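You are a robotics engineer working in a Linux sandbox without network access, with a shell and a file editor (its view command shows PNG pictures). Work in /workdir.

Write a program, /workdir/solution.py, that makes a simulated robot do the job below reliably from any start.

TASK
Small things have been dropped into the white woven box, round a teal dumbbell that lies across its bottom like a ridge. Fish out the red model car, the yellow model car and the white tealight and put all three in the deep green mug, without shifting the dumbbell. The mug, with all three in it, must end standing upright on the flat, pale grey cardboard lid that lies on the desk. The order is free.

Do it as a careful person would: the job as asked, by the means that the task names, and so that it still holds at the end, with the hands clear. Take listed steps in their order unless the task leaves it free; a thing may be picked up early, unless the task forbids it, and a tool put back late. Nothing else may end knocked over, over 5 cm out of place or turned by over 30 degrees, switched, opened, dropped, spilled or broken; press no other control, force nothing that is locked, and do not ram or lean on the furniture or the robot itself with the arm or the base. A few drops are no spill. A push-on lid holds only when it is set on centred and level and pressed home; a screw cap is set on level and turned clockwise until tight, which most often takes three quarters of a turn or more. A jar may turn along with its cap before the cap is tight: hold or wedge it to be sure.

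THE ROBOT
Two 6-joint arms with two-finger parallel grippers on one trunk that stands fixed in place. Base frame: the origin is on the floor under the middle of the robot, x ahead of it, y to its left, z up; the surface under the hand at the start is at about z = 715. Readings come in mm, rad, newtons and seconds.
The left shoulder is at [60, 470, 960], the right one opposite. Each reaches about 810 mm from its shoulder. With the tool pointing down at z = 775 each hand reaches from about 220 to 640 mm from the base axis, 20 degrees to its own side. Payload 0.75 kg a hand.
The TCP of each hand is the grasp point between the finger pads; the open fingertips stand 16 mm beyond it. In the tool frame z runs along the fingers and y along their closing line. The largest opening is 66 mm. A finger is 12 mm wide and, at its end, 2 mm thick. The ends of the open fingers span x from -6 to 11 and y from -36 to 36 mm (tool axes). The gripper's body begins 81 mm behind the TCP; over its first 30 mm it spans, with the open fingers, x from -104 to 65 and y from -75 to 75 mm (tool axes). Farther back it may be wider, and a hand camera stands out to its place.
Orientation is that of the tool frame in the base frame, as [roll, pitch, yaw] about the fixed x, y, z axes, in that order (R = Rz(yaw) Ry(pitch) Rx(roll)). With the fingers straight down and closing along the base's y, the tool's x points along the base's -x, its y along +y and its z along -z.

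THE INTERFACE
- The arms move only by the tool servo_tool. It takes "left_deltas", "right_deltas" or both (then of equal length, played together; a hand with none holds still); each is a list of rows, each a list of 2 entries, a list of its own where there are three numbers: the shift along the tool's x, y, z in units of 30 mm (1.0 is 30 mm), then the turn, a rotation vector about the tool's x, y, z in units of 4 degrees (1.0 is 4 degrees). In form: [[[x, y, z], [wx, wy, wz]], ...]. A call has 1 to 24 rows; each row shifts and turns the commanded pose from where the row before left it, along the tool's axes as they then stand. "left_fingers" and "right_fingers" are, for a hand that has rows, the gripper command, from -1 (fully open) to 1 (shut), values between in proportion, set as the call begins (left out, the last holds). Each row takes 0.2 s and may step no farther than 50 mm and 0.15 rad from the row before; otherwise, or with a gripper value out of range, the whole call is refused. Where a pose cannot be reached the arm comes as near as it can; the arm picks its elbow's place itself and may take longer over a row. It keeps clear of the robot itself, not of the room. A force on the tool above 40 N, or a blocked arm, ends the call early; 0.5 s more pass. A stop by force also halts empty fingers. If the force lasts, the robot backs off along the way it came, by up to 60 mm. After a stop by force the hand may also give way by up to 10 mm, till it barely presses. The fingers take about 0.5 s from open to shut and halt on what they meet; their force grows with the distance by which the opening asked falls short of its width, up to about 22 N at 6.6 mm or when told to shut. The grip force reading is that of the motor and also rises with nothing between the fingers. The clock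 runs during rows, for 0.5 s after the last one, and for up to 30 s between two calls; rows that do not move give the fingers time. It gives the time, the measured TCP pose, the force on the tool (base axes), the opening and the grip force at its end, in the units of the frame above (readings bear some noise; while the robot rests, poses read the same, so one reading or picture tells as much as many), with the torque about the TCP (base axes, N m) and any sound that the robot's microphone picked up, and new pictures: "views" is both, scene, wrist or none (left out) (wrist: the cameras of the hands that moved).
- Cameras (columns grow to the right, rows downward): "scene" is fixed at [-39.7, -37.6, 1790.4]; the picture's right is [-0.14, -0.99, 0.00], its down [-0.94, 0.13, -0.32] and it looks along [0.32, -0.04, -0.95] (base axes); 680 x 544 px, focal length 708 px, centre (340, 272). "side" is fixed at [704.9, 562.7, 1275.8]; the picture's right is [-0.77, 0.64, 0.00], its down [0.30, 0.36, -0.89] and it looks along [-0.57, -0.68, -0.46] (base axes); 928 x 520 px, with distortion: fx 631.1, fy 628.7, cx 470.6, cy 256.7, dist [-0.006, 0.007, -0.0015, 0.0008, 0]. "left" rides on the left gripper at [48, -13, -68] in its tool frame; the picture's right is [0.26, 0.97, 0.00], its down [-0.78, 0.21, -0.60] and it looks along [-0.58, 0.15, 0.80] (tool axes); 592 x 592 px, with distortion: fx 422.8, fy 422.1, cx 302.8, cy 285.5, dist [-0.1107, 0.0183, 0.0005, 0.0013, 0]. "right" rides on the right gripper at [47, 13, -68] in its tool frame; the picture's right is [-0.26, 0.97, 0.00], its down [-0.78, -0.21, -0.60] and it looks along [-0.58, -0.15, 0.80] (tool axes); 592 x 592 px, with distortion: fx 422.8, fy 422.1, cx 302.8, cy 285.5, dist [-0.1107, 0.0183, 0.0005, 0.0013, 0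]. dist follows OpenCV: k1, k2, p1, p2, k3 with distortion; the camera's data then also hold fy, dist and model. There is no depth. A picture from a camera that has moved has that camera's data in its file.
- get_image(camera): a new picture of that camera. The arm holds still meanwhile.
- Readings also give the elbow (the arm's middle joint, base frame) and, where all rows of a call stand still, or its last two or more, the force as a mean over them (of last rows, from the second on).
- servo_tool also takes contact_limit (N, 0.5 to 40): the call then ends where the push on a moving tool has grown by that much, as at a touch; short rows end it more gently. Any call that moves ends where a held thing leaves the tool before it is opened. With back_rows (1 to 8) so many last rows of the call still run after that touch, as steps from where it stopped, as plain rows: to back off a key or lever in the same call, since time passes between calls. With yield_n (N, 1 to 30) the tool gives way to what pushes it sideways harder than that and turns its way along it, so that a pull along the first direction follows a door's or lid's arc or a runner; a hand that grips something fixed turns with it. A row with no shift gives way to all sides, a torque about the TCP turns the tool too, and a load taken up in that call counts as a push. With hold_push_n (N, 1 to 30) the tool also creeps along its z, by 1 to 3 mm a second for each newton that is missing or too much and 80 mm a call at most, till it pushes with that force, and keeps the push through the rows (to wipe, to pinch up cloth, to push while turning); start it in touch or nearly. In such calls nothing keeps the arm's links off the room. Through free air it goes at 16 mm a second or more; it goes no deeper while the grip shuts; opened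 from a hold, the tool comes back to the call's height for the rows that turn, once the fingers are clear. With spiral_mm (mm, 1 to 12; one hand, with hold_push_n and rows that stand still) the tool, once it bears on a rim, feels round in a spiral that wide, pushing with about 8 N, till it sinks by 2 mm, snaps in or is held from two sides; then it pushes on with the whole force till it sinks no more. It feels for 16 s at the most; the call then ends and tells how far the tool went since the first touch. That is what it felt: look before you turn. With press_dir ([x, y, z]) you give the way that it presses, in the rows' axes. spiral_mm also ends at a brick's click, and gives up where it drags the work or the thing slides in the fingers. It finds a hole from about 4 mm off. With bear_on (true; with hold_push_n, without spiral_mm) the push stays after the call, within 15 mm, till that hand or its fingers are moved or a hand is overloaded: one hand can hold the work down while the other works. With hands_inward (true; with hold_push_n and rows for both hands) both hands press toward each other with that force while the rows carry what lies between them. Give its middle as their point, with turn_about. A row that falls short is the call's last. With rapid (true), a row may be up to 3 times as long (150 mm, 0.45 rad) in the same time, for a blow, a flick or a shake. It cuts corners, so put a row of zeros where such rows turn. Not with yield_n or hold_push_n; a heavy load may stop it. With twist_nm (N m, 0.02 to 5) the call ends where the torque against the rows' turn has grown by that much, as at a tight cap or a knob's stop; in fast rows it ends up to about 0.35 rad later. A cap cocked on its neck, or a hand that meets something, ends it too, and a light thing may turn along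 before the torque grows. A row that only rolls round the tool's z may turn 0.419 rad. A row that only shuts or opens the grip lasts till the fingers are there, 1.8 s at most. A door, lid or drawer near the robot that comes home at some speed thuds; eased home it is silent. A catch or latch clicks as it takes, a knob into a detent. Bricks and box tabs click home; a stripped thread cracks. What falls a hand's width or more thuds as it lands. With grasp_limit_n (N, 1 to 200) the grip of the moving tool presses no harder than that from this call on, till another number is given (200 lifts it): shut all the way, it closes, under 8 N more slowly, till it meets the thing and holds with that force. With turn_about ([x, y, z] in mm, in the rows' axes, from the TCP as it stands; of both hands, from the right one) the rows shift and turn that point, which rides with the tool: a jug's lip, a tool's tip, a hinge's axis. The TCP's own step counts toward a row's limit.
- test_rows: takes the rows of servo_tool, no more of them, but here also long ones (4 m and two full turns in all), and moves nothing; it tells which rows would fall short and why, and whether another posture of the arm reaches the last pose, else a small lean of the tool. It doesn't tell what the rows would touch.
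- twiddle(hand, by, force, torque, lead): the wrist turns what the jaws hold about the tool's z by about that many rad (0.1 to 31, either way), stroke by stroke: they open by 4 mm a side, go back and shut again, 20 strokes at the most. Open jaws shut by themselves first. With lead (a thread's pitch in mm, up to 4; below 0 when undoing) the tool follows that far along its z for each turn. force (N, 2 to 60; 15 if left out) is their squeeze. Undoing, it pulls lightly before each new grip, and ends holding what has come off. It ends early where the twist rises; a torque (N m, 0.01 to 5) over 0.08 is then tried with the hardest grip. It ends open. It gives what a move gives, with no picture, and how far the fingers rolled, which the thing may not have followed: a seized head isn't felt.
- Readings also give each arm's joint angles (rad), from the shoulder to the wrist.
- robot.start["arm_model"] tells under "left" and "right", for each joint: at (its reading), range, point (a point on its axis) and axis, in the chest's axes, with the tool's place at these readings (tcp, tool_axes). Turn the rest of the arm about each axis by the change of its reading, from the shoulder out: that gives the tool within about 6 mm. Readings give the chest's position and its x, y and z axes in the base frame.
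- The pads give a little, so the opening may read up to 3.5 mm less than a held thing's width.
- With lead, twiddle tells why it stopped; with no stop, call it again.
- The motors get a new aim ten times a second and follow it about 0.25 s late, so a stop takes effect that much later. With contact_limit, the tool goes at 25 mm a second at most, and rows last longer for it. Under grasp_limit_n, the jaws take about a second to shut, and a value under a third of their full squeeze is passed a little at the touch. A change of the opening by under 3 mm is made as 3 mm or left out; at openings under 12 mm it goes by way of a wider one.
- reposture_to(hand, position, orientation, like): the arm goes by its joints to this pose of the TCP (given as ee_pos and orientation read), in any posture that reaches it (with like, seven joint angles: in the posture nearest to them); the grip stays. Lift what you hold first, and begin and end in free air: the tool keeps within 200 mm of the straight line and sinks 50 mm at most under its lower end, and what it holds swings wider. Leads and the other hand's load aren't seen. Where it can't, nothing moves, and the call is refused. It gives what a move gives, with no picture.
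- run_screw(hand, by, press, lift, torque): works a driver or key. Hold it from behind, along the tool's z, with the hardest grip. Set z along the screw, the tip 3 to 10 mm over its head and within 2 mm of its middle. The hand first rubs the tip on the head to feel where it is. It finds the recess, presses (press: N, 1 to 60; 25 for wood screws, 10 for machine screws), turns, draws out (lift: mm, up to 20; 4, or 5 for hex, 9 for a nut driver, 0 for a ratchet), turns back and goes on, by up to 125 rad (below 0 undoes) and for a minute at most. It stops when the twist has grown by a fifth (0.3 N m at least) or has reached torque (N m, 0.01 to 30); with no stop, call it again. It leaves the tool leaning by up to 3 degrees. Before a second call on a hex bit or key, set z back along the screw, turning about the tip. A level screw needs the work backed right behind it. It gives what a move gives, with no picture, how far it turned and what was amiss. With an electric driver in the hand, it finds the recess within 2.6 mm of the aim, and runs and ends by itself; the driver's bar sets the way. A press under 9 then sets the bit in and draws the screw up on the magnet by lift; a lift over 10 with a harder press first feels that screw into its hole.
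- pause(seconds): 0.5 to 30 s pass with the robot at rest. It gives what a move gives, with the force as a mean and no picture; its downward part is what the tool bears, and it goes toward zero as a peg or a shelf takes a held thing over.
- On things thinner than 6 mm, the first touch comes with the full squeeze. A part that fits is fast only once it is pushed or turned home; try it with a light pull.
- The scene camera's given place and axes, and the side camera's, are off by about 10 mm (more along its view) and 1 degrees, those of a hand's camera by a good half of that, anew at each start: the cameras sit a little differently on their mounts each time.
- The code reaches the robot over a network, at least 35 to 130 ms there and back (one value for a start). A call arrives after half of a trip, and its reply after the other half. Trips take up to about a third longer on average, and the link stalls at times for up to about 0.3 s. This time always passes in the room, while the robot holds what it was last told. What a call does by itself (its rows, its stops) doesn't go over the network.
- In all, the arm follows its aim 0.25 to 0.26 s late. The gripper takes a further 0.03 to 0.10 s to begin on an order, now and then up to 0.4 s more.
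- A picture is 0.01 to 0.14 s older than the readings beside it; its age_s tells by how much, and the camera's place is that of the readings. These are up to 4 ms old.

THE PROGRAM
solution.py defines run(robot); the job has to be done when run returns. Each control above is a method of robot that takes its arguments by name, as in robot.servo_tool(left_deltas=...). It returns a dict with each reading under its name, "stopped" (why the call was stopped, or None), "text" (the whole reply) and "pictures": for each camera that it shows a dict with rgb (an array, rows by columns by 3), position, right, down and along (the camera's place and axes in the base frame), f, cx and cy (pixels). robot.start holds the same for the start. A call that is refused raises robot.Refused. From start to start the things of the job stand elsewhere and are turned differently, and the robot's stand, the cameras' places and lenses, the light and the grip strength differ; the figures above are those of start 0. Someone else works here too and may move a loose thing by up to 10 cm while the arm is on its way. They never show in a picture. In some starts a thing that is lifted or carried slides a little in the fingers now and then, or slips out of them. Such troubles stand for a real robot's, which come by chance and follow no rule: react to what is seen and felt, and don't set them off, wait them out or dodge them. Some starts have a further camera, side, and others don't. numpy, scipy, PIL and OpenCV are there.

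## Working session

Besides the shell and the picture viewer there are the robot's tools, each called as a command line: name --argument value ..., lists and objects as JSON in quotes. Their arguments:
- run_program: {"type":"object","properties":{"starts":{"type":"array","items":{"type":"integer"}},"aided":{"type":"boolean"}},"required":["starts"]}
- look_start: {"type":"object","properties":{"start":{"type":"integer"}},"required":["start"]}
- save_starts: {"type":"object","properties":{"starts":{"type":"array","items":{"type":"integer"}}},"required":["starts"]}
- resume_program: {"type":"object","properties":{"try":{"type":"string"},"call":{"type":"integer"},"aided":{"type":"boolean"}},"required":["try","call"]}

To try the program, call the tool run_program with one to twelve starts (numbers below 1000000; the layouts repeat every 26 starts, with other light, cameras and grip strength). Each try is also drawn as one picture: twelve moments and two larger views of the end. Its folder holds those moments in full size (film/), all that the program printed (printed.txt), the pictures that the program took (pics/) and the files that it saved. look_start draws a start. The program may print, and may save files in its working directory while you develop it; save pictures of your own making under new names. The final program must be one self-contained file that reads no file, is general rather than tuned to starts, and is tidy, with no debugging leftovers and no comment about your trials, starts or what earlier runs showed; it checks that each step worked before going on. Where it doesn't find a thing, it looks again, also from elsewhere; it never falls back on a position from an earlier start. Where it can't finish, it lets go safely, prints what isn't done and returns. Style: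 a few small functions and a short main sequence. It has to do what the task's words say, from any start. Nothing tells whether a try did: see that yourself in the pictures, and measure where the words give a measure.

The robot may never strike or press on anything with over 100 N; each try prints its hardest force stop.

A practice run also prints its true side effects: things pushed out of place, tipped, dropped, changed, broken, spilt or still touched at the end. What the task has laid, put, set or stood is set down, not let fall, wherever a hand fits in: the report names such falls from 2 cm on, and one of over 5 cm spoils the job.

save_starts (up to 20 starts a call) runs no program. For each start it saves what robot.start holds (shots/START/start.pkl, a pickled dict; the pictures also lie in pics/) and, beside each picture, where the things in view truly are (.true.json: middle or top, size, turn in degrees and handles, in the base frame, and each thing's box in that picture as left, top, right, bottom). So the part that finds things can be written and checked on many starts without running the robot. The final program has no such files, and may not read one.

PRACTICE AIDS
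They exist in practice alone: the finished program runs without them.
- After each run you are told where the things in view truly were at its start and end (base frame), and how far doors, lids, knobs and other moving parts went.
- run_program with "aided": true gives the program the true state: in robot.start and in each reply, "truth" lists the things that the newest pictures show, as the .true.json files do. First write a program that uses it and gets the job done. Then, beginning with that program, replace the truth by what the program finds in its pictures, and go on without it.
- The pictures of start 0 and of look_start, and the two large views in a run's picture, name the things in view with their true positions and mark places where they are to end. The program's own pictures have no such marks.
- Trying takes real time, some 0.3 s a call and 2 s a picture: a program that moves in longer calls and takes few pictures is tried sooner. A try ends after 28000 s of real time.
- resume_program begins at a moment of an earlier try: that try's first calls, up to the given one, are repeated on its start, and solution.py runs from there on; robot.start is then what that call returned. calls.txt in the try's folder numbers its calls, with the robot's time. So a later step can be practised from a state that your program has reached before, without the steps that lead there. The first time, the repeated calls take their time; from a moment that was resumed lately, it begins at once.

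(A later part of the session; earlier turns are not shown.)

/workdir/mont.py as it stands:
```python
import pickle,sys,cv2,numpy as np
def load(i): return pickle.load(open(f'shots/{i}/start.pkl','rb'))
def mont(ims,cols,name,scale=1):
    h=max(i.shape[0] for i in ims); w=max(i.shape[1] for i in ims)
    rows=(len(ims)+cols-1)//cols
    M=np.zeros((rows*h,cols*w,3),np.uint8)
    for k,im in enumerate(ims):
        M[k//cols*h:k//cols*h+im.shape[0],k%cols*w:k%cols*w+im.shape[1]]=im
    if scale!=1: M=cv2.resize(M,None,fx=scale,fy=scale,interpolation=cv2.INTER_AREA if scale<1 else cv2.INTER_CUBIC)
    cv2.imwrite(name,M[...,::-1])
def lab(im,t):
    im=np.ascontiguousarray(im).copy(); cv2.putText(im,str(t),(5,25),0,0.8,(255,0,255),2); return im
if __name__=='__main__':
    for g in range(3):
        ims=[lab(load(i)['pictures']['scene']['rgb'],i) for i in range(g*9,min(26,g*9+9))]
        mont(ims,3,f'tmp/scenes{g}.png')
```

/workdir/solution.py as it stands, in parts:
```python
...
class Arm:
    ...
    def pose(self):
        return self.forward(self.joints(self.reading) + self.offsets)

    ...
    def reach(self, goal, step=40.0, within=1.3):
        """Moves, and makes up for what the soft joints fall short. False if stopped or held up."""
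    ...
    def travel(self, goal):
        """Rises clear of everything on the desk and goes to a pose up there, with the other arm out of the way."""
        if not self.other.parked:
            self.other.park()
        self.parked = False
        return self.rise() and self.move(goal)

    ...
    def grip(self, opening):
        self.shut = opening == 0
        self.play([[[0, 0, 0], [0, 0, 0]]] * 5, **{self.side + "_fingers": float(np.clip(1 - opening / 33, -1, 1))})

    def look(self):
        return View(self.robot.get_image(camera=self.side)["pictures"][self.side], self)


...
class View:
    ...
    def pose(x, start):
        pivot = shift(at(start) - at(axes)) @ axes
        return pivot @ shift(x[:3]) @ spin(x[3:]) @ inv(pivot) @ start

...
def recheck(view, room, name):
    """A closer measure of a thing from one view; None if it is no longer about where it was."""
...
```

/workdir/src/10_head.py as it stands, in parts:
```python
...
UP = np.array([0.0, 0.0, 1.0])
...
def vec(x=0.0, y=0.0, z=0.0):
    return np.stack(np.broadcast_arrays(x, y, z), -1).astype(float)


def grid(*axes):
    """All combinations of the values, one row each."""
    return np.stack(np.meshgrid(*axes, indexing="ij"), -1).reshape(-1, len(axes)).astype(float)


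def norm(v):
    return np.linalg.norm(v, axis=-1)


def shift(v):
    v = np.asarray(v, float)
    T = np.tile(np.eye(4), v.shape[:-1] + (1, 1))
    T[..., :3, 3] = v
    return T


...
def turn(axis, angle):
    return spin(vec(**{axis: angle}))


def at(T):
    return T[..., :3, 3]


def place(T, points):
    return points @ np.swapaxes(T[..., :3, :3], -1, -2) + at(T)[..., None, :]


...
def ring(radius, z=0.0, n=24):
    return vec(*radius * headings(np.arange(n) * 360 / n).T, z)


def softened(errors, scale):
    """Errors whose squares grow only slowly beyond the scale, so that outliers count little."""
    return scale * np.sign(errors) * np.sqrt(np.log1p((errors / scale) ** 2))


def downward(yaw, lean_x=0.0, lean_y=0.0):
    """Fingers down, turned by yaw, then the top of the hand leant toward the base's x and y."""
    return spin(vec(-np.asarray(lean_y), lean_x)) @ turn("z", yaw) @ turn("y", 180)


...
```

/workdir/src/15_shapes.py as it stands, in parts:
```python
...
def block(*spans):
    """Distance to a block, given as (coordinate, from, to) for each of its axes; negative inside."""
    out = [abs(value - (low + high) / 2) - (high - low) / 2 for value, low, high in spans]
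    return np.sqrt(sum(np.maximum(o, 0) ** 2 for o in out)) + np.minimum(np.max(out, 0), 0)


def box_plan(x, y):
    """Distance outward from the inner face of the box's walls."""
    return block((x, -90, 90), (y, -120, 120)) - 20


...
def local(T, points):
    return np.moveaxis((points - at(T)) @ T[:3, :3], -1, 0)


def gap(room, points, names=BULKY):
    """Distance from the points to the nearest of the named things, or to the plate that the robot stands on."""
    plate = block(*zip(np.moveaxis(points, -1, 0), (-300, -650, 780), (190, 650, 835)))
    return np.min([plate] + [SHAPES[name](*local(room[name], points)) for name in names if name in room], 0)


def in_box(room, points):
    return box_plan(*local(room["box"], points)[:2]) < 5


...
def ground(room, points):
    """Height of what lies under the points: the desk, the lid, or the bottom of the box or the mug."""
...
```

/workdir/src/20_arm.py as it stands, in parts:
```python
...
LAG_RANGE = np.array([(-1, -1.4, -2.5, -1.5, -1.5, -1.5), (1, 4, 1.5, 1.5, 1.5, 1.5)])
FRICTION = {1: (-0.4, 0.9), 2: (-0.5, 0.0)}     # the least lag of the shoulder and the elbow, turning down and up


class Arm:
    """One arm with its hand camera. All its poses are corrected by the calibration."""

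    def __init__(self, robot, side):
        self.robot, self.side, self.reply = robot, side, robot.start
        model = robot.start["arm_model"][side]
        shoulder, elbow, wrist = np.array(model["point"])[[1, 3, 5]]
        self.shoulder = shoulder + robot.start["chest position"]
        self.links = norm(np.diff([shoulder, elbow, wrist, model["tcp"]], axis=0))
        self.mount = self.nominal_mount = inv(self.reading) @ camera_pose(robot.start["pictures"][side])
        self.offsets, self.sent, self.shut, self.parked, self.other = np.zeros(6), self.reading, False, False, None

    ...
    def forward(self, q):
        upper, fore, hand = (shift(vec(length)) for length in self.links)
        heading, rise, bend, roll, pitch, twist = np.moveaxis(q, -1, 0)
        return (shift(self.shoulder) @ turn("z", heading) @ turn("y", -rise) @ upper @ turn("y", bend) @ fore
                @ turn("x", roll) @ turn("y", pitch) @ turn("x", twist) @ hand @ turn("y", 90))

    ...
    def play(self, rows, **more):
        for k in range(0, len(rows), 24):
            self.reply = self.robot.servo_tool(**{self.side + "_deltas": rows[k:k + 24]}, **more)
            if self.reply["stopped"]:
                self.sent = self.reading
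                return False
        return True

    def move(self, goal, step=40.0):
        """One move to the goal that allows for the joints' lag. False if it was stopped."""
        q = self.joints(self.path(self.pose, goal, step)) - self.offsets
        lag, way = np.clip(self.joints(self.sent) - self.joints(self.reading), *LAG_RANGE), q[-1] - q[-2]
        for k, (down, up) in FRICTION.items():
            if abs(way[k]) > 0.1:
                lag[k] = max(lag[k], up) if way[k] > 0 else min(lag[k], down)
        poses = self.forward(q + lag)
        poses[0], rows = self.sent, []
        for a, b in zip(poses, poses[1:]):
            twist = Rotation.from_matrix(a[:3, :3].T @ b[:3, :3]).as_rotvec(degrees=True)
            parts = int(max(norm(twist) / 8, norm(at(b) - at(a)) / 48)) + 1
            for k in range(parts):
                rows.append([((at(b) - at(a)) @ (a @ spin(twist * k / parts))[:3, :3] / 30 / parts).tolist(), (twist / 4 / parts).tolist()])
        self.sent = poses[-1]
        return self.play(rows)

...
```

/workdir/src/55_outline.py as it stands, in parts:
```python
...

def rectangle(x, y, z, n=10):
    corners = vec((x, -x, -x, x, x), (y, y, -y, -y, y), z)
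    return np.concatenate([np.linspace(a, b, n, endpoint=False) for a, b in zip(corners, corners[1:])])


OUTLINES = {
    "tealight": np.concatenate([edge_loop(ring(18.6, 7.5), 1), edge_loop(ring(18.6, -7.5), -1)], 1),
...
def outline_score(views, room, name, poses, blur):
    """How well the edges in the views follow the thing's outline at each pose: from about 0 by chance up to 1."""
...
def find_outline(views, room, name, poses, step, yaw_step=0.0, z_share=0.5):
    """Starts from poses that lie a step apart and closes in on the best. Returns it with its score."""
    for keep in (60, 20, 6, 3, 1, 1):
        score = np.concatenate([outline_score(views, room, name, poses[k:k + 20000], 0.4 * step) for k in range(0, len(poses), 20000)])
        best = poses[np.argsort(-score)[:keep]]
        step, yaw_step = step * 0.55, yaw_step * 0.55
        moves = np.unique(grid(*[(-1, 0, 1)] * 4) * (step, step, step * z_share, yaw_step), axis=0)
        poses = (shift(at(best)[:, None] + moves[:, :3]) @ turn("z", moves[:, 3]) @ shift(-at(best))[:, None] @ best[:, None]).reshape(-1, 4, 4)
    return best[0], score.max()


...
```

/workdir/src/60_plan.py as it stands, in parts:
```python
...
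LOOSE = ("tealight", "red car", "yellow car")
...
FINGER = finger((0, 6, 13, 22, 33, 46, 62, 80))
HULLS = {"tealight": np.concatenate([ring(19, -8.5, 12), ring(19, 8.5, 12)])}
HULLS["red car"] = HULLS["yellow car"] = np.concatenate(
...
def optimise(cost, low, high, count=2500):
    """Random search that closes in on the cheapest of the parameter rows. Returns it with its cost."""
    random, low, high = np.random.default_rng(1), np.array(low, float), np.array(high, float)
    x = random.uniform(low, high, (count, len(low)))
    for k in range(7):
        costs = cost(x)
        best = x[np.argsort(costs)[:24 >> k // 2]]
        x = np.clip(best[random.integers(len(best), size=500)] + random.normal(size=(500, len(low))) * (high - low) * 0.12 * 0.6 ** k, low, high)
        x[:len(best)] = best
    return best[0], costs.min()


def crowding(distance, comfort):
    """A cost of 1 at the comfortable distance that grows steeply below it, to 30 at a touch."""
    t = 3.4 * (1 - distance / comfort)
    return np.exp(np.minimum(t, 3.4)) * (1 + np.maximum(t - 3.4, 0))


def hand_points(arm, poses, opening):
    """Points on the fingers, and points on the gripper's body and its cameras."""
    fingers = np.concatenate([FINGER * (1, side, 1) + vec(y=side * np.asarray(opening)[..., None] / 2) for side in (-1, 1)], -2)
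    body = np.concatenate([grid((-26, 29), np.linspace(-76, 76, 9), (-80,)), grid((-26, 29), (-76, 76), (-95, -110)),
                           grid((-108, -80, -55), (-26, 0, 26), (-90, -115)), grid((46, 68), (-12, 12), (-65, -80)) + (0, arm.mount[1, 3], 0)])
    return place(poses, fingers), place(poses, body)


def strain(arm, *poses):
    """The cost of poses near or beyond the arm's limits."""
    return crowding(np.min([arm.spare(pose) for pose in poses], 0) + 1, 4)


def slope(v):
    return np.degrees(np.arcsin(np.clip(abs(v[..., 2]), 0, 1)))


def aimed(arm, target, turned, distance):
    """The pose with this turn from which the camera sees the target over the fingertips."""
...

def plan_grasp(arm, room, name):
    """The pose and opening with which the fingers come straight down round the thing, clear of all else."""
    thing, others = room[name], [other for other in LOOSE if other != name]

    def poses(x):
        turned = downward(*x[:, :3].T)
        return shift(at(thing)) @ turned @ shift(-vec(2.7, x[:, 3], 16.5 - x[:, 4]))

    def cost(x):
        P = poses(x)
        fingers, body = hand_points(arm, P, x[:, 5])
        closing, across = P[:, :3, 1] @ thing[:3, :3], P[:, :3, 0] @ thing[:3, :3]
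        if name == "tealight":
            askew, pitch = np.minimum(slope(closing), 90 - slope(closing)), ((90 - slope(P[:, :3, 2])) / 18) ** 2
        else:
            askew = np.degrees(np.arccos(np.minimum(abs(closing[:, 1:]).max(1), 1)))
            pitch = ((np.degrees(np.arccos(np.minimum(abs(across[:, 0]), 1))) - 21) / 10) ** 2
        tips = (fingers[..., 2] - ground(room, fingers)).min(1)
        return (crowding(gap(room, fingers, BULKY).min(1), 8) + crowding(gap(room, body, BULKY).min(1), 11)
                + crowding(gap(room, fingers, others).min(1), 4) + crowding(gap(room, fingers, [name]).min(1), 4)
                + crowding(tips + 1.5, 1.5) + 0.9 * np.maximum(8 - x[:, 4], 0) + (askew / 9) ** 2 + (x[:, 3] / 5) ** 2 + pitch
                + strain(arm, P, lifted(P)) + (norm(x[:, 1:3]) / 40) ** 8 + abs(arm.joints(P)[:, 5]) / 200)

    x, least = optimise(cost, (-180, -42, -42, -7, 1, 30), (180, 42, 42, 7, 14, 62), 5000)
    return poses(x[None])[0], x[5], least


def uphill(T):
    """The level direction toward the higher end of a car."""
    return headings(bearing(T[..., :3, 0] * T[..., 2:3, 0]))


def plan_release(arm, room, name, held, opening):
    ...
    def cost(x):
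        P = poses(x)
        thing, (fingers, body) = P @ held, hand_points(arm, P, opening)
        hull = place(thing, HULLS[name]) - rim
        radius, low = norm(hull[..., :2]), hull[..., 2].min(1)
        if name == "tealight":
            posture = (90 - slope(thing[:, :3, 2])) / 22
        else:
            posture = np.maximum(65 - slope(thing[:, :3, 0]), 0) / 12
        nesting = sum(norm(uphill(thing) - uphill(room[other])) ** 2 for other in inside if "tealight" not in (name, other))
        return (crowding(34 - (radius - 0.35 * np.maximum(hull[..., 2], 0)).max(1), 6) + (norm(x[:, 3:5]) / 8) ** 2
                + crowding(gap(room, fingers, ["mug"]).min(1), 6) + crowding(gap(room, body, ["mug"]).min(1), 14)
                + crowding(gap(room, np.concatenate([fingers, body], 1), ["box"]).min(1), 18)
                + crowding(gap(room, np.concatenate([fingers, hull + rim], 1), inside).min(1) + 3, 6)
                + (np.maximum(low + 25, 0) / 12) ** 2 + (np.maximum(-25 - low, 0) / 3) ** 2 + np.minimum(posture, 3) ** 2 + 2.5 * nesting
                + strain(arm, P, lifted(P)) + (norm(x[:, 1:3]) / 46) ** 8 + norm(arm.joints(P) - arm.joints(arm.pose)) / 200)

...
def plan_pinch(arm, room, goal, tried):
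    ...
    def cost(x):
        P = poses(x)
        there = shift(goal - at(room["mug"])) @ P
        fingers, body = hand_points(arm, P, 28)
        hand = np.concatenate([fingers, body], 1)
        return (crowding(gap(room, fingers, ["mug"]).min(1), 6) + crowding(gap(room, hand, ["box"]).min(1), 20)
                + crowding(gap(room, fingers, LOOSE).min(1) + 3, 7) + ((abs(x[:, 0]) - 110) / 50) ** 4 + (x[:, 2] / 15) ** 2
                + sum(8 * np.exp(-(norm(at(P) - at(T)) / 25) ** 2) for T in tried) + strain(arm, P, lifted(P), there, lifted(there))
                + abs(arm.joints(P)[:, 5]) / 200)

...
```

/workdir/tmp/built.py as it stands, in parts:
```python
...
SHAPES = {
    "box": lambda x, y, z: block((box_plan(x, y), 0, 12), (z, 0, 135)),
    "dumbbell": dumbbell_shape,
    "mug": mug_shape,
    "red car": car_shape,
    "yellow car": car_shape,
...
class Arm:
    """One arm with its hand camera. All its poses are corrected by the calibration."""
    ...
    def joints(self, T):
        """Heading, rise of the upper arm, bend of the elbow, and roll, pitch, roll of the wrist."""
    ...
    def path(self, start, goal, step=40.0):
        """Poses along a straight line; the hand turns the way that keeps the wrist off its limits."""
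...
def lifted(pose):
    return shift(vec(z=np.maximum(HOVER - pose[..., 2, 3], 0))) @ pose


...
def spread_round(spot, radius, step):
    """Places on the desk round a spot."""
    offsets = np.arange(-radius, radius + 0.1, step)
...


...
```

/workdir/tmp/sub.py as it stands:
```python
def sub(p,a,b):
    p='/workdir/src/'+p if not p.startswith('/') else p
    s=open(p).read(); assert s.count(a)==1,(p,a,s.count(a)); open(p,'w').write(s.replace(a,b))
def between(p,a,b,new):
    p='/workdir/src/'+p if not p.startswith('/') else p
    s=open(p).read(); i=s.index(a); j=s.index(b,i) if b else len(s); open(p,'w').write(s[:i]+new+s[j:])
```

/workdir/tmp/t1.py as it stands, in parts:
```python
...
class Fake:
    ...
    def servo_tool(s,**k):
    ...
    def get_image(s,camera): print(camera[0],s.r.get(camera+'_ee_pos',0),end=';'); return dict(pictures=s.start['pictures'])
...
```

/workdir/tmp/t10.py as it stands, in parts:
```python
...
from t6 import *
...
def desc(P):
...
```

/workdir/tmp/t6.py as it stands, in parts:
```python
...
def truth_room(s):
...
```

View /workdir/tmp/m.png

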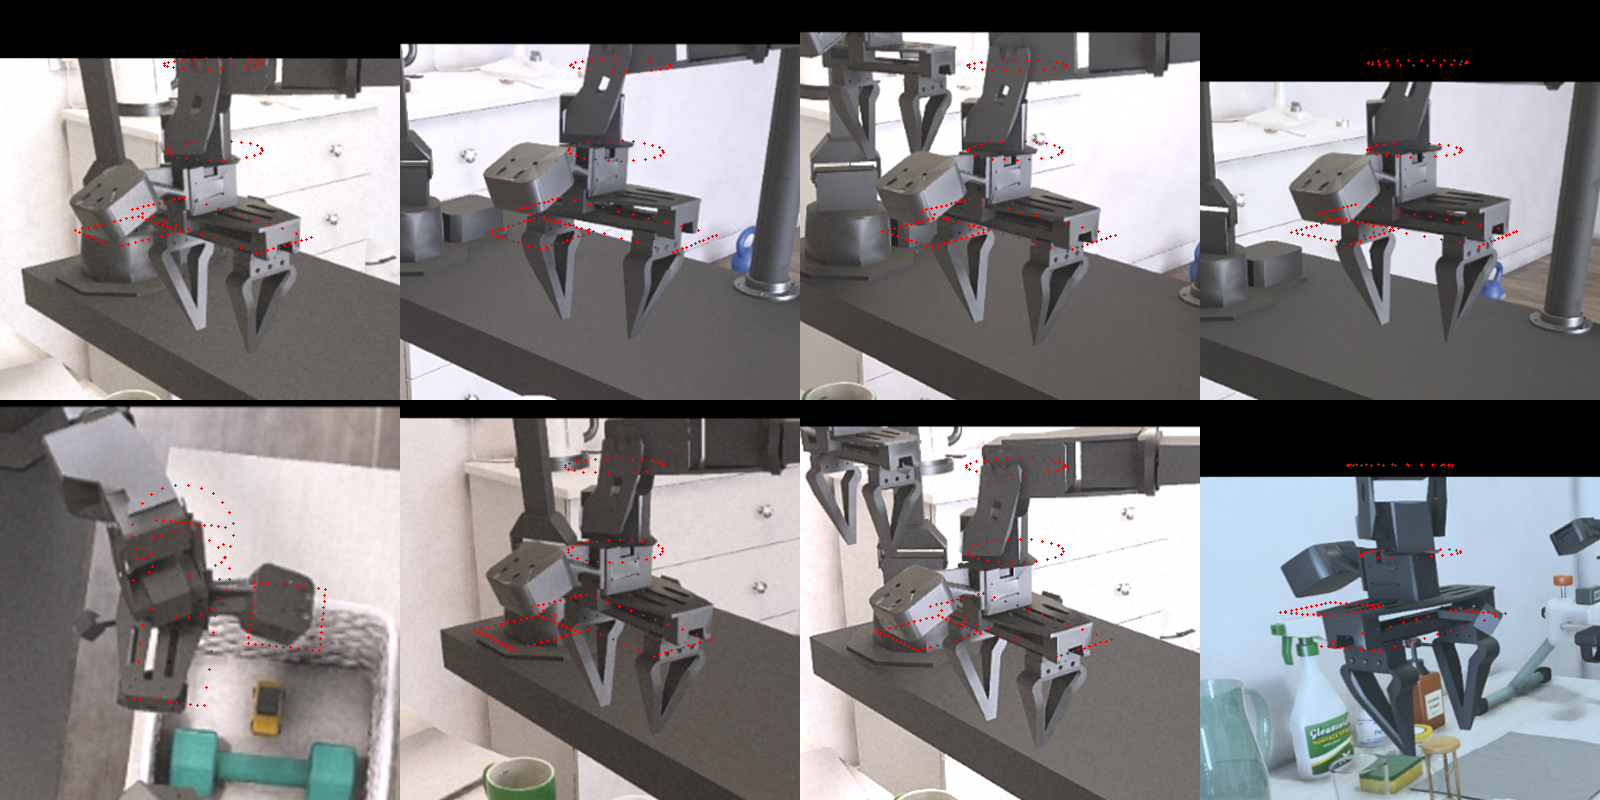

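```bash
cd /workdir && python - <<'E'
import sys; sys.path.insert(0,'tmp')
from sub import *
# rectangle moves to geometry
between('55_outline.py','def rectangle(','OUTLINES = {','')
sub('10_head.py','def softened(','''def rectangle(x, y, z, n=10):
    corners = vec((x, -x, -x, x, x), (y, y, -y, -y, y), z)
    return np.concatenate([np.linspace(a, b, n, endpoint=False) for a, b in zip(corners, corners[1:])])


def softened(''')
sub('55_outline.py',"score = np.concatenate([outline_score(views, room, name, poses[k:k + 20000], 0.4 * step) for k in range(0, len(poses), 20000)])",
 "score = np.concatenate([outline_score(views, room, name, part, 0.4 * step) for part in np.array_split(poses, len(poses) // 4000 + 1)])")
sub('15_shapes.py','''def in_box(room, points):''','''def wall_gap(room, points, within):
    """Distance to the box, taken as solid beyond its walls for a hand within it, and else as solid all through."""
    x, y, z = local(room["box"], points)
    return block((box_plan(x, y), *((0, 999) if within else (-999, 12))), (z, -999, 135))


def in_box(room, points):''')
between('60_plan.py','def hand_points(','def strain(','''def hand_points(arm, poses, opening):
    """Points on the fingers, and points on the gripper's body and its cameras."""
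    fingers = np.concatenate([FINGER * (1, side, 1) + vec(y=side * np.asarray(opening)[..., None] / 2) for side in (-1, 1)], -2)
    camera = grid((46, 68), (-12, 12), (-65, -80)) + (0, arm.mount[1, 3], 0)
    return place(poses, fingers), place(poses, np.concatenate([BODY, camera]))


def descent_cost(arm, room, name, poses, opening):
    """How near a hand that comes straight down to the thing gets to all else, and to the arm's limits."""
    fingers, body = hand_points(arm, poses, opening)
    within, others = in_box(room, at(room[name])), [other for other in LOOSE if other != name]
    swept = np.concatenate([fingers, fingers[:, ::3] + 20 * UP], 1)
    near = [np.minimum(gap(room, points, ["dumbbell", "mug"]), wall_gap(room, points, within)).min(1) for points in (swept, body)]
    return (crowding(near[0], 8) + crowding(near[1], 11) + crowding(gap(room, swept, others).min(1), 4)
            + strain(arm, poses, lifted(poses)) + abs(arm.joints(poses)[:, 5]) / 200)


''')
sub('60_plan.py','HULLS = {"tealight"','''BODY = np.concatenate([grid((-26, 29), np.linspace(-76, 76, 11), (-80,)), grid((-8, 10), (-76, 76), (-80,)), grid((-26, 29), (-76, 76), (-95, -110)),
                       grid((-106, -88, -70, -52), (-26, 0, 26), (-91,)), grid((-106,), (-26, 26), (-110, -130)), ring(36, -135, 8), ring(36, -170, 8)])
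HULLS = {"tealight"''')
between('60_plan.py','def plan_grasp(','def uphill(','''def plan_grasp(arm, room, name):
    """The pose and opening with which the fingers come straight down round the thing, clear of all else."""
    thing = room[name]

    def poses(x):
        return shift(at(thing)) @ downward(*x[:, :3].T) @ shift(-vec(2.7, x[:, 3], 16.5 - x[:, 4]))

    def cost(x):
        P = poses(x)
        fingers, _ = hand_points(arm, P, x[:, 5])
        closing, across = P[:, :3, 1] @ thing[:3, :3], P[:, :3, 0] @ thing[:3, :3]
        if name == "tealight":
            askew, pitch = np.minimum(slope(closing), 90 - slope(closing)), ((90 - slope(P[:, :3, 2])) / 18) ** 2
        else:
            askew = np.degrees(np.arccos(np.minimum(abs(closing[:, 1:]).max(1), 1)))
            pitch = ((np.degrees(np.arccos(np.minimum(abs(across[:, 0]), 1))) - 21) / 10) ** 2
        tips = (fingers[..., 2] - ground(room, fingers)).min(1)
        return (descent_cost(arm, room, name, P, x[:, 5]) + crowding(gap(room, fingers, [name]).min(1), 4) + crowding(tips + 1.5, 1.5)
                + 0.9 * np.maximum(8 - x[:, 4], 0) + (askew / 9) ** 2 + (x[:, 3] / 5) ** 2 + pitch + (norm(x[:, 1:3]) / 40) ** 8)

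    x, least = optimise(cost, (-180, -42, -42, -7, 1, 30), (180, 42, 42, 7, 14, 62), 5000)
    return poses(x[None])[0], x[5], least


''')
sub('60_plan.py','''        costs = cost(x)
''','''        costs = np.concatenate([cost(part) for part in np.array_split(x, len(x) // 600 + 1)])
''')
sub('60_plan.py','crowding(gap(room, np.concatenate([fingers, body], 1), ["box"]).min(1), 18)','crowding(wall_gap(room, np.concatenate([fingers, body], 1), False).min(1), 18)')
sub('60_plan.py','crowding(gap(room, hand, ["box"]).min(1), 20)','crowding(wall_gap(room, hand, False).min(1), 20)')
E
cat > tmp/t20.py <<'E'
import sys; sys.path.insert(0,'.'); sys.path.insert(0,'tmp')
from t10 import *
s=int(sys.argv[1]); name=sys.argv[2]; yaw=float(sys.argv[3])
rb=types.SimpleNamespace(start=load(s)); L=Arm(rb,'left'); room=truth_room(s); b=at(room['box']); print(b)
for k in LOOSE: z=room.pop(k)[2,3]
xs=(-90,-75,-60,-45,-25,0,25,45,60,75,90)
print('     ',*['%5d'%x for x in xs])
for y in ((-120,-105,-90,-75,-60,-45,45,60,75,90,105,120)):
    o=[]
    for x in xs:
        room[name]=shift([b[0]+x,b[1]+y,731.5 if name=='tealight' else 733])@turn('z',yaw)
        if gap(room,place(room[name],HULLS[name])).min()<-1: o.append('    .'); continue
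        P,w,c=plan_grasp(L,room,name); o.append('%5.0f'%c)
    print('%5d'%y,*o,flush=True)
E
(python tmp/t20.py 7 tealight 0 > tmp/a.txt &  python tmp/t20.py 7 "red car" 90 > tmp/b.txt; wait); cat tmp/a.txt tmp/b.txt
```

```text
[380. 100. 715.]
        -90   -75   -60   -45   -25     0    25    45    60    75    90
 -120    77    36    24    14     9     8     7    14    25    69   187
 -105    70    27    16    12     6     6     6    10    14    26    83
  -90    83    39    19    11     5     4     5    10    22    39    77
  -75   135    47    24    11     3     3     4    11    22    64   132
  -60   127    64    21    11     4     2     4    11    18    64   164
  -45     .     .     .    14     7     4     8    14     .     .     .
   45     .     .     .    12     6     4     4    12     .     .     .
   60   198    62    18    10     3     1     3     9    17    63   127
   75   138    45    20    10     3     2     3    10    23    65   137
   90    88    32    15    10     4     4     4    11    18    46    77
  105   126    54    16     9     6     6     7    11    18    28    70
  120   133    36    23    14     8     8    10    15    22    39   140
[380. 100. 715.]
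        -90   -75   -60   -45   -25     0    25    45    60    75    90
 -120     .     .     .     .     .     .     .     .     .     .     .
 -105   121    35    17    11     4     2     5    10    18    38   143
  -90    77    30    15     9     2     1     2     9    15    31    92
  -75    57    25    15     9     3     2     4     9    15    26    57
  -60    53    25    17    12     5     4     5    12    17    25    58
  -45     .     .     .     .     9     4     9     .     .     .     .
   45     .     .     .     .     8     3     6     .     .     .     .
   60    52    24    17    11     5     3     5    11    16    24    52
   75    58    26    14     9     3     2     2     9    14    25    56
   90    69    32    16     8     3     1     3     9    14    31    73
  105   112    34    16    10     4     3     5    10    20    48   123
  120     .     .     .     .     .     .     .     .     .     .     .
```

```bash
cd /workdir && grep -v "fit_solid\|find_outline" runs/011_start33/trace.txt | cut -c1-200 | awk '$1>=205 && $1<=262' ; awk 'NR<4' runs/011_start33/calls.txt; grep -n " 21[0-9]\.\| 22[0-9]\." runs/011_start33/calls.txt | cut -c1-150; grep "find_box\|mug \[" runs/011_start33/trace.txt | cut -c1-200
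```

```text
  214      grip 62 -> 61.9 at [378.8 169.4 912.7] lag [-0.4  2.4 10.4]
  215      reach <[378.  171.1 910. ] y-90 l0,-16> True err [ 2.4 -1.3  2.5] lag [ 0.4  0.3 -3.2] n 1 w 61.9
  216    ** MOVED model car [380. 180. 738.] [369. 184. 738.] yaw -90.0 tilt 0
  217    ** MOVED model car [369. 184. 738.] [294. 209. 738.] yaw -90.0 tilt 0
  217      reach <[378.  171.1 795.5] y-90 l0,-16> True err [-0.6  0.5 -2.9] lag [-1.1  3.1  4.7] n 2 w 61.9
  217     recheck#24 v33  yellow car -> None 0s TRUE [294. 209. 738.] y-90 t0 ; [ 383. -142.  769.] y-121 t94
  217   < pick -> None 0s TRUE [294. 209. 738.] y-90 t0 ; [ 383. -142.  769.] y-121 t94
  219     reach <[377.4 171.6 910. ] y-90 l0,-16> True err [ 4.9 -2.8 -3. ] lag [-0.2 -0.1 14.6] n 1 w 61.9
  221     grip 66 -> 65.9 at [382.2 168.1 908.7] lag [-0.1  0.6 12.9]
  221   > locate (L R)  yellow car [377.4 171.6 735. ]
  221    > search (L R)  yellow car ([377.4 171.6 735. ] [378.2  16.3 735. ] [380.9 176.2 735. ] [318.    7.3 735. ]..)
  225      find_car#25 (v34 v35)  yellow car [377.4 171.6 735. ] 170 -> <[297.7 205.8 731.3] y82 t1 sx1> 0s TRUE [294. 209. 738.] y-90 t0 ; [ 383. -142.  769.] y-121 t94
  231      find_car#26 (v36 v37)  yellow car [297.7 205.8 731.3] 30 -> <[295.5 206.9 730.2] y88 t1 sx1> 0s TRUE [294. 209. 738.] y-90 t0 ; [ 383. -142.  769.] y-121 t94
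  231    < search -> (v36 v37) 2s TRUE [294. 209. 738.] y-90 t0 ; [ 383. -142.  769.] y-121 t94
  231   < locate -> (v36 v37) 2s TRUE [294. 209. 738.] y-90 t0 ; [ 383. -142.  769.] y-121 t94
  231  < fetch -> False 2s TRUE [294. 209. 738.] y-90 t0 ; [ 383. -142.  769.] y-121 t94
  231   plan_grasp#27 L  yellow car -> (<[286.9 208.6 741.9] y88 l-8,-6> 62.00 43.07) 1s 
  231  > fetch (L R) L  yellow car <[286.9 208.6 741.9] y88 l-8,-6> 62.00
  231   > pick L  yellow car <[286.9 208.6 741.9] y88 l-8,-6> 62.00
  247      grip 62 -> 61.9 at [287.8 209.5 911.3] lag [-0.9  2.2  4.1]
  248      reach <[286.9 208.6 910. ] y88 l-8,-6> True err [ 0.9 -0.7  2.6] lag [ 1.2 -1.1 -2.5] n 1 w 61.9
  250      reach <[286.9 208.6 796.9] y88 l-8,-6> True err [-0.6 -0.5 -2. ] lag [-2.8  5.7 -6.8] n 2 w 61.9
  250     recheck#28 v38  yellow car -> <[297.1 206.8 730. ] y89 t1 sx1> 0s TRUE [294. 209. 738.] y-90 t0 ; [ 383. -142.  769.] y-121 t94
  253    !! STOP stopped in row 1 (left hand): the force on the tool passed its limit at 40 N (the readings are from after the stop); the call 150
  253    ** MOVED model car [294. 209. 738.] [297. 206. 738.] yaw -90.0 tilt 0
  253    ** MOVED dumbbell [380. 100. 756.] [383.  97. 756.] yaw 0.0 tilt 0
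  253    ** MOVED woven box [380. 100. 782.] [383.  97. 782.] yaw -90.0 tilt 0
  253      reach <[288.6 208.5 766.9] y88 l-8,-6> False err [ 3.2 -5.8 12.1] lag [0. 0. 0.] n 2 w 61.9
  253   < pick -> None 26s TRUE [297. 206. 738.] y-90 t0 ; [ 383. -142.  769.] y-121 t94
  254     reach <[291.8 202.7 910. ] y88 l-9,-4> True err [-1.3  1.  -3.3] lag [ 3.5 -3.8 11.1] n 1 w 61.9
  257     grip 66 -> 65.9 at [290.9 203.3 908.3] lag [ 3.1 -3.4  9.5]
  257   > locate (L R)  yellow car [291.8 202.7 735. ]
  257    > search (L R)  yellow car ([291.8 202.7 735. ] [378.2  16.3 735. ] [380.9 176.2 735. ] [318.    7.3 735. ]..)
1 1.7 s servo_tool
2 6.9 s servo_tool
3 8.5 s servo_tool
124:124 210.9 s servo_tool
125:125 212.5 s servo_tool
126:126 214.1 s servo_tool
127:127 214.9 s servo_tool
128:128 216.5 s servo_tool
129:129 217.2 s servo_tool
130:130 217.3 s get_image
131:131 219.2 s servo_tool
132:132 221.0 s servo_tool
133:133 222.0 s servo_tool
134:134 222.1 s get_image
135:135 224.9 s servo_tool
136:136 224.9 s get_image
137:137 228.5 s servo_tool
138:138 228.6 s get_image
   84    find_box#1 <[379.3  96.8 755.2] y-0 t1 sx1> arr1977 -> <[379.5  96.2 715. ] y-1 t0 sx0> 0s 
   84    find_mug#5 (v1 v3 v5 v7..)  mug [ 400. -100.    0.] 330 -> <[ 378.9 -158.8  808.5] y36 t0 sx0> 5s TRUE [ 381.2 -158.   810. ] y39 t0
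```

```bash
cd /workdir && python - <<'E'
import sys; sys.path.insert(0,'tmp')
from sub import *
sub('60_plan.py','def uphill(','''def plan_rake(arm, room, name):
    """The pose in which the shut fingertips rest on the thing, and the way from there to a place with more room."""
    centre, top = at(room[name]), place(room[name], HULLS[name])[:, 2].max()
    spots = spread_round(centre, 70, 5) + centre[2] * UP
    spots = spots[in_box(room, spots) == in_box(room, centre)]
    free = np.minimum(gap(room, spots, [other for other in SHAPES if other != name]), 70)
    way = spots[np.argmax(free - 0.15 * abs(spots[:, 0] - room["box"][0, 3]))] - centre

    def poses(x):
        turned = downward(*x[:, :3].T)
        tips = place(turned, grid((-2.8, 8.2), (-2, 2), (16.5,)))
        return shift(vec(*(centre[:2] + x[:, 3:] - tips[..., :2].mean(1)).T, top - tips[..., 2].min(1))) @ turned

    def cost(x):
        return (sum(descent_cost(arm, room, name, shift(part * way) @ poses(x), 0) for part in (0, 0.5, 1)) / 2
                + (norm(x[:, 1:3]) / 32) ** 4 + (norm(x[:, 3:]) / 4) ** 2)

    x, least = optimise(cost, (-180, -45, -45, -7, -7), (180, 45, 45, 7, 7))
    return poses(x[None])[0], way, least


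def uphill(''')
E
cat > tmp/t21.py <<'E'
import sys; sys.path.insert(0,'.'); sys.path.insert(0,'tmp')
from t10 import *
for s in map(int,sys.argv[1:]):
  rb=types.SimpleNamespace(start=load(s)); L,R=Arm(rb,'left'),Arm(rb,'right'); room=truth_room(s); b=at(room['box']); print(b)
  for k in LOOSE: z=room.pop(k)[2,3]
  for name,pts in (('tealight',[(90,-120),(-90,-120),(90,-60),(-90,120),(90,120)]),('red car',[(94,-108),(-94,-108),(-94,108),(94,108),(94,64),(-70,-80)])):
    for x,y in pts:
        room[name]=shift([b[0]+x,b[1]+y,731.5 if name=='tealight' else 733])@turn('z',90); t=time.time()
        P,w,c=plan_rake(L,room,name); print(name[:3],x,y,desc(P),w,'%.0f'%c,'%.1fs'%(time.time()-t))
    del room[name]
E
python - <<'E'
import sys; sys.path.insert(0,'/workdir'); sys.path.insert(0,'/workdir/tmp')
import os; os.chdir('/workdir')
from t6 import *
print([(s,*at(truth_room(s)['box'])[:2].astype(int).tolist()) for s in range(26)])
E
python tmp/t21.py 7
```

```text
[(0, 330, 150), (1, 330, 150), (2, 380, 150), (3, 380, 150), (4, 380, 150), (5, 430, 200), (6, 380, 100), (7, 380, 100), (8, 430, 150), (9, 380, 200), (10, 380, 150), (11, 380, 100), (12, 330, 150), (13, 380, 150), (14, 380, 200), (15, 380, 250), (16, 430, 200), (17, 330, 100), (18, 380, 150), (19, 380, 150), (20, 430, 150), (21, 380, 150), (22, 380, 200), (23, 380, 100), (24, 330, 150), (25, 380, 100)]
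[380. 100. 715.]
tea 90 -120 yaw  -83 lean  -28   21 z 758 [-60.  35.   0.] 22 1.8s
tea -90 -120 yaw  -96 lean   30   25 z 758 [60. 35.  0.] 12 1.9s
tea 90 -60 yaw    2 lean  -27   17 z 758 [-65. -20.   0.] 11 1.9s
tea -90 120 yaw  173 lean   23  -29 z 758 [ 60. -35.   0.] 16 1.9s
tea 90 120 yaw   80 lean  -29  -23 z 758 [-60. -35.   0.] 14 1.9s
red 94 -108 yaw  -80 lean  -23   13 z 766 [-65.  25.   0.] 7 1.8s
red -94 -108 yaw  -87 lean   27   21 z 766 [65. 25.  0.] 7 1.6s
red -94 108 yaw  179 lean   25  -28 z 766 [ 65. -25.   0.] 6 1.7s
red 94 108 yaw  -48 lean  -26  -14 z 765 [-65. -25.   0.] 6 1.6s
red 94 64 yaw  -56 lean  -25   -6 z 765 [-65.  20.   0.] 2 1.7s
red -70 -80 yaw -167 lean   14   15 z 766 [65.  5.  0.] 2 1.7s
```

```bash
cd /workdir && cat > tmp/exp_head.py <<'E'

# ======== experiment
import pickle, types
np.set_printoptions(precision=1, suppress=True, linewidth=250)
def restore(robot, folder, ncall):
    L = pickle.load(open('/workdir/runs/%s/log.pkl' % folder, 'rb'))
    rb = types.SimpleNamespace(start=L['start']); arms = [Arm(rb, h) for h in ('left', 'right')]
    arms[0].other, arms[1].other = arms[::-1]
    for a in arms:
        a.offsets, a.mount = L['arms'][a.side]; a.robot = robot; a.reply = robot.start; a.sent = a.reading; a.parked = True
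    room = next(x for x in L['calls'][ncall][1] if isinstance(x, dict))
    return arms, room
def tr(robot, cam='scene'):
    r = robot.get_image(camera=cam)
    return ' ; '.join('%s %s y%.0f t%.0f' % (t['name'][-8:], np.array(t['centre'], int), t['yaw'], t['tilt']) for t in r['truth'] if t['name'] in ('model car', 'dumbbell', 'tealight', 'woven box'))
E
cat > tmp/exp1.py <<'E'
def run(robot):
    arms, room = restore(robot, '011_start33', 27); arm = arms[0]; name = 'yellow car'
    arm.reply = r = robot.reposture_to(hand='left', position=robot.start['left_ee_pos'], orientation=robot.start['left_orientation'])
    print(r['text'][:200], at(arm.sent) - at(arm.reading))
    press, way, cost = plan_rake(arm, room, name); print(at(press), press[:3, 2], way, cost)
    arm.travel(lifted(press)); arm.grip(0)
    print(arm.reach(lifted(press), within=4), arm.reach(shift(45 * UP) @ press, 25, within=2))
    print(recheck(arm.look(), room, name))
    print(arm.reach(shift(20 * UP) @ press, 15), arm.reach(shift(5 * UP) @ press, 8), at(arm.pose) - at(press), at(arm.sent) - at(arm.reading))
    print(tr(robot, 'left'))
    R = arm.pose[:3, :3]; step = (way @ R / 30 / 16).tolist()
    r = arm.reply = robot.servo_tool(left_deltas=[[[0, 0, 0], [0, 0, 0]]] * 6 + [[step, [0, 0, 0]]] * 16, hold_push_n=2, press_dir=(-UP @ R).tolist())
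    print(r['text'][:900]); print(at(arm.pose) - at(press)); print(tr(robot, 'left'))
    for k in range(3):
        r = arm.reply = robot.servo_tool(left_deltas=[[(UP @ R * 10 / 30).tolist(), [0, 0, 0]]] * 2); print(at(arm.pose) - at(press), r['stopped'])
    print(tr(robot, 'left'))
E
cat src/[0-9]*.py tmp/exp_head.py tmp/exp1.py > solution.py
```

```text
(no output)
```

resume_program --try "011_start33" --call 137 --aided true

```text
start 33: the program ran to its end; ended at 257 s after 27 calls; force stops 0; side effects: none; picture: runs/012_start33/film.png
truly, at the start (base frame, mm): model car middle [380.0, 180.0, 738.0], turned -90.0 degrees; mug middle [396.0, -146.0, 762.0], turned 39.0 degrees; model car middle [340.0, 20.0, 738.0], turned -90.0 degrees; tealight middle [420.0, 20.0, 731.0], turned -90.0 degrees; box lid middle [358.0, -377.0, 721.0], turned -145.0 degrees; dumbbell middle [380.0, 100.0, 756.0], turned 0.0 degrees; woven box middle [380.0, 100.0, 782.0], turned -90.0 degrees; model car rear wheels middle [340.0, 39.0, 729.0], turned to -0.0 degrees (shut 0.0, open 360.0); model car front wheels middle [340.0, 1.0, 729.0], turned to -0.0 degrees (shut 0.0, open 360.0); model car front wheels middle [380.0, 161.0, 729.0], turned to -0.0 degrees (shut 0.0, open 360.0); model car rear wheels middle [380.0, 199.0, 729.0], turned to -0.0 degrees (shut 0.0, open 360.0); start key middle [557.0, -145.0, 751.0], slid to -0.0 (shut 0.0, open 2.0); timer dial middle [575.0, -65.0, 759.0], turned to 0.0 degrees (shut 0.0, open 270.0); massage ball middle [610.0, 90.0, 752.0], turned -90.0 degrees; stretch timer middle [570.0, -100.0, 733.0], turned -90.0 degrees
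truly, at the end (base frame, mm): model car middle [295.0, 208.0, 738.0], turned -90.0 degrees; mug middle [396.0, -146.0, 762.0], turned 39.0 degrees; model car middle [383.0, -142.0, 769.0], turned -121.0 degrees; tealight middle [373.0, -165.0, 730.0], turned -55.0 degrees; box lid middle [358.0, -377.0, 721.0], turned -145.0 degrees; dumbbell middle [380.0, 100.0, 756.0], turned 0.0 degrees; woven box middle [380.0, 100.0, 782.0], turned -90.0 degrees; model car front wheels middle [295.0, 189.0, 729.0], turned to -208.0 degrees (shut 0.0, open 360.0); model car rear wheels middle [295.0, 227.0, 729.0], turned to -220.8 degrees (shut 0.0, open 360.0); massage ball middle [610.0, 170.0, 752.0], turned -90.0 degrees; ball tray middle [610.0, 130.0, 730.0], turned -90.0 degrees; massage ball middle [610.0, 90.0, 752.0], turned -90.0 degrees; dumbbell middle [640.0, 300.0, 741.0], turned 5.0 degrees; model car rear wheels middle [391.0, -145.0, 788.0], turned to 8.3 degrees (shut 0.0, open 360.0); timer dial middle [575.0, -65.0, 759.0], turned to 0.0 degrees (shut 0.0, open 270.0); model car front wheels middle [386.0, -152.0, 751.0], turned to -4.1 degrees (shut 0.0, open 360.0)
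truly, parts that move: model car rear wheels turns from 0 (shut) to 360 (open) degrees: -0 at the start, -0 to -0 on the way, 0 at the end; model car front wheels turns from 0 (shut) to 360 (open) degrees: -0 at the start, -0 to -0 on the way, 0 at the end; model car front wheels turns from 0 (shut) to 360 (open) degrees: -0 at the start, -0 to -0 on the way, 0 at the end; model car rear wheels turns from 0 (shut) to 360 (open) degrees: -0 at the start, -0 to -0 on the way, 0 at the end; start key slides from 0 (shut) to 2 (open) mm: -0 at the start, -0 to -0 on the way, -0 at the end; timer dial turns from 0 (shut) to 270 (open) degrees: 0 at the start, 0 to 0 on the way, 0 at the end; model car rear wheels turns from 0 (shut) to 360 (open) degrees: -0 at the start, -231.8 to -0 on the way, -220.8 at the end; model car front wheels turns from 0 (shut) to 360 (open) degrees: -0 at the start, -218.9 to -0 on the way, -4.1 at the end
time_s: 229.4
left_ee_pos: [329.5, 152.5, 907.4]
left_orientation: [-2.806, 0.103, -0.125]
left_wrist_force: [-3.5, 5.5, 2.6]
left_torque: [0.03, -0.08, -0.03]
left_gripper_width: 65.9
left_grasp_forc [ 0.6 -0.7  2.1]
[297.6 198.3 763.4] [-0.4  0.4 -0.8] [ 60. -30.   0.] 5.291174325737271
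True True
[[  0.   -1.   -0.  296.6]
 [  1.    0.    0.  206.4]
 [ -0.   -0.    1.  730.1]
 [  0.    0.    0.    1. ]]
True True [ 0.7 -0.3  4.1] [ 2.9 -5.1 17.1]
odel car [295 208 738] y-90 t0 ; odel car [ 383 -142  769] y-121 t94 ; tealight [ 373 -165  730] y-55 t0 ; dumbbell [380 100 756] y0 t0 ; oven box [380 100 782] y-90 t0 ; dumbbell [640 300 741] y5 t0 ; dumbbell [630 400 741] y-6 t0
time_s: 254.0
left_ee_pos: [358.1, 172.3, 766.0]
left_orientation: [-2.747, 0.478, -0.014]
left_wrist_force: [-17.4, 15.1, 4.9]
left_torque: [-0.32, -0.24, 0.11]
left_gripper_width: 0.0
left_grasp_force: 25.9
left_joint angles: [0.778, 0.955, 0.0, 1.161, 0.016, 1.637, -2.48]
left_elbow: [258.9, 274.1, 1084.9]
right_ee_pos: [296.4, -469.8, 1004.1]
right_orientation: [3.124, 0.022, 3.126]
right_wrist_force: [-0.1, -0.6, 0.3]
right_torque: [-0.02, -0.02, 0.01]
right_gripper_width: 65.9
right_grasp_force: 0.1
right_joint angles: [-0.014, -0.403, 0.0, 2.161, 0.017, 1.363, -0.003]
right_elbow: [-3.0, -469.0, 1258.9]
left joints allow a turn about the tool's z of: [0.524, -5.411]
chest position: [0.1, -0.0, 959.8]
chest axes: [[1.0, 0.0, 0.0], [0.0, 1.0, 0.0], [0.0, 0.0, 1.0]]
[ 60.9 -32.2  -5.3]
odel car [295 208 738] y-90 t0 ; odel car [ 383 -142  769] y-121 t94 ; tealight [ 373 -165  730] y-55 t0 ; dumbbell [380 100 756] y0 t0 ; oven box [380 100 782] y-90 t0 ; dumbbell [640 300 741] y5 t0
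[ 57.9 -28.5  -1.5] None
[ 58.8 -28.1  17. ] None
[ 58.8 -26.6  35.1] None
odel car [295 208 738] y-90 t0 ; odel car [ 383 -142  769] y-121 t94 ; tealight [ 373 -165  730] y-55 t0 ; dumbbell [380 100 756] y0 t0 ; oven box [380 100 782] y-90 t0 ; dumbbell [640 300 741] y5 t0
```

```bash
cd /workdir && cat runs/012_start33/calls.txt | tail -22 | tr '\n' ';'; ls runs/012_start33/pics | tail; python - <<'E'
import cv2,glob,sys
from mont import mont
F=sorted(glob.glob('runs/012_start33/pics/*left.png'))[-4:]
mont([cv2.imread(f)[...,::-1] for f in F],4,'tmp/m.png',0.7)
E
```

```text
143 237.9 s servo_tool;144 238.7 s servo_tool;145 239.5 s servo_tool;146 240.3 s servo_tool;147 240.4 s get_image;148 241.6 s servo_tool;149 242.4 s servo_tool;150 243.2 s servo_tool;151 244.0 s servo_tool;152 244.8 s servo_tool;153 245.7 s servo_tool;154 246.5 s servo_tool;155 247.3 s servo_tool;156 248.1 s servo_tool;157 248.9 s servo_tool;158 249.0 s get_image;159 254.0 s servo_tool;160 254.1 s get_image;161 255.1 s servo_tool;162 256.1 s servo_tool;163 257.1 s servo_tool;164 257.1 s get_image;175_left.json
175_left.png
186_left.json
186_left.png
189_left.json
189_left.png
193_left.json
193_left.png
```

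View /workdir/tmp/m.png

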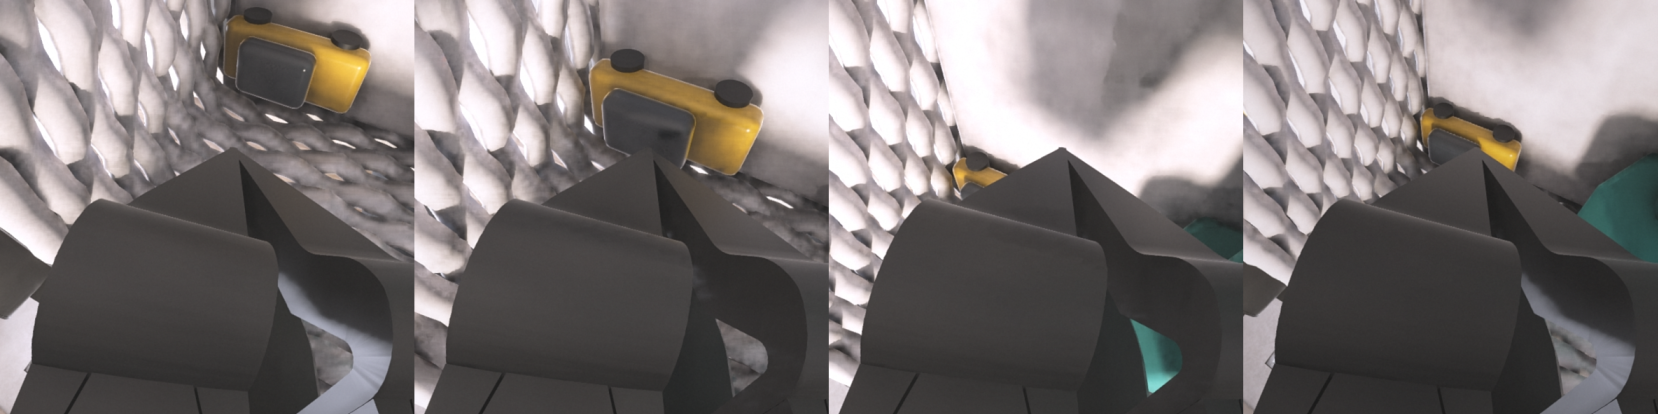

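```bash
cd /workdir && python - <<'E'
import sys; sys.path.insert(0,'tmp')
from sub import *
between('20_arm.py','FRICTION = {','\n\n\nclass Arm','BACKLASH = np.array([0.15, 1.6, 0.6, 0, 0, 0])  # by how much friction changes a joint\'s lag when it turns back')
between('20_arm.py','        lag, way = np.clip(','        poses = self.forward(q + lag)','''        ways = np.where(abs(q[-1] - q[-2]) > 0.1, np.sign(q[-1] - q[-2]), self.ways)
        lag = np.clip(self.joints(self.sent) - self.joints(self.reading) + BACKLASH * (ways - self.ways) / 2, *LAG_RANGE)
''')
sub('20_arm.py','        self.sent = poses[-1]\n','        self.sent, self.ways = poses[-1], ways\n')
sub('20_arm.py','                self.sent = self.reading\n','                self.sent, self.ways = self.reading, np.zeros(6)\n')
sub('20_arm.py','''        self.offsets, self.sent, self.shut, self.parked, self.other = np.zeros(6), self.reading, False, False, None''',
'''        self.offsets, self.shut, self.parked, self.other = np.zeros(6), False, False, None
        self.sent, self.ways = self.reading, np.zeros(6)        # the last commanded pose, and the way each joint last turned''')
E
cat > tmp/exp1.py <<'E'
_mv = Arm.move
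def mv(s, goal, *a):
    r = _mv(s, goal, *a); print('   mv', at(goal), at(s.pose) - at(goal), (s.joints(s.sent) - s.joints(s.reading))[:3], s.ways[:3]); return r
Arm.move = mv
def run(robot):
    arms, room = restore(robot, '011_start33', 27); arm = arms[0]; name = 'yellow car'
    arm.reply = r = robot.reposture_to(hand='left', position=robot.start['left_ee_pos'], orientation=robot.start['left_orientation'])
    press, way, cost = plan_rake(arm, room, name)
    arm.travel(lifted(press)); arm.grip(0)
    print(arm.reach(lifted(press), within=4), arm.reach(shift(45 * UP) @ press, 25, within=2))
    print(arm.reach(shift(20 * UP) @ press, 15), arm.reach(shift(5 * UP) @ press, 8), at(arm.pose) - at(press), at(arm.sent) - at(arm.reading))
    R = arm.pose[:3, :3]; step = (way @ R / 30 / 16).tolist()
    for k in range(2):
        r = arm.reply = robot.servo_tool(left_deltas=[[[0, 0, 0], [0, 0, 0]]] * 12, hold_push_n=2, press_dir=(-UP @ R).tolist())
        print(r['text'].split('time_s')[0], r['text'].split('chest axes')[1][60:], r['left_wrist_force'], at(arm.pose) - at(press)); print(tr(robot, 'left')[:40])
    for k in range(2):
        r = arm.reply = robot.servo_tool(left_deltas=[[[0, 0, 0], [0, 0, 0]]] * 4 + [[step, [0, 0, 0]]] * 8, hold_push_n=2, press_dir=(-UP @ R).tolist())
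        print(r['text'].split('time_s')[0], r['left_wrist_force'], at(arm.pose) - at(press)); print(tr(robot, 'left')[:160])
    for k in range(2):
        r = arm.reply = robot.servo_tool(left_deltas=[[(UP @ R * 10 / 30).tolist(), [0, 0, 0]]] * 2); print(at(arm.pose) - at(press), r['stopped'])
E
cat src/[0-9]*.py tmp/exp_head.py tmp/exp1.py > solution.py
```

```text
(no output)
```

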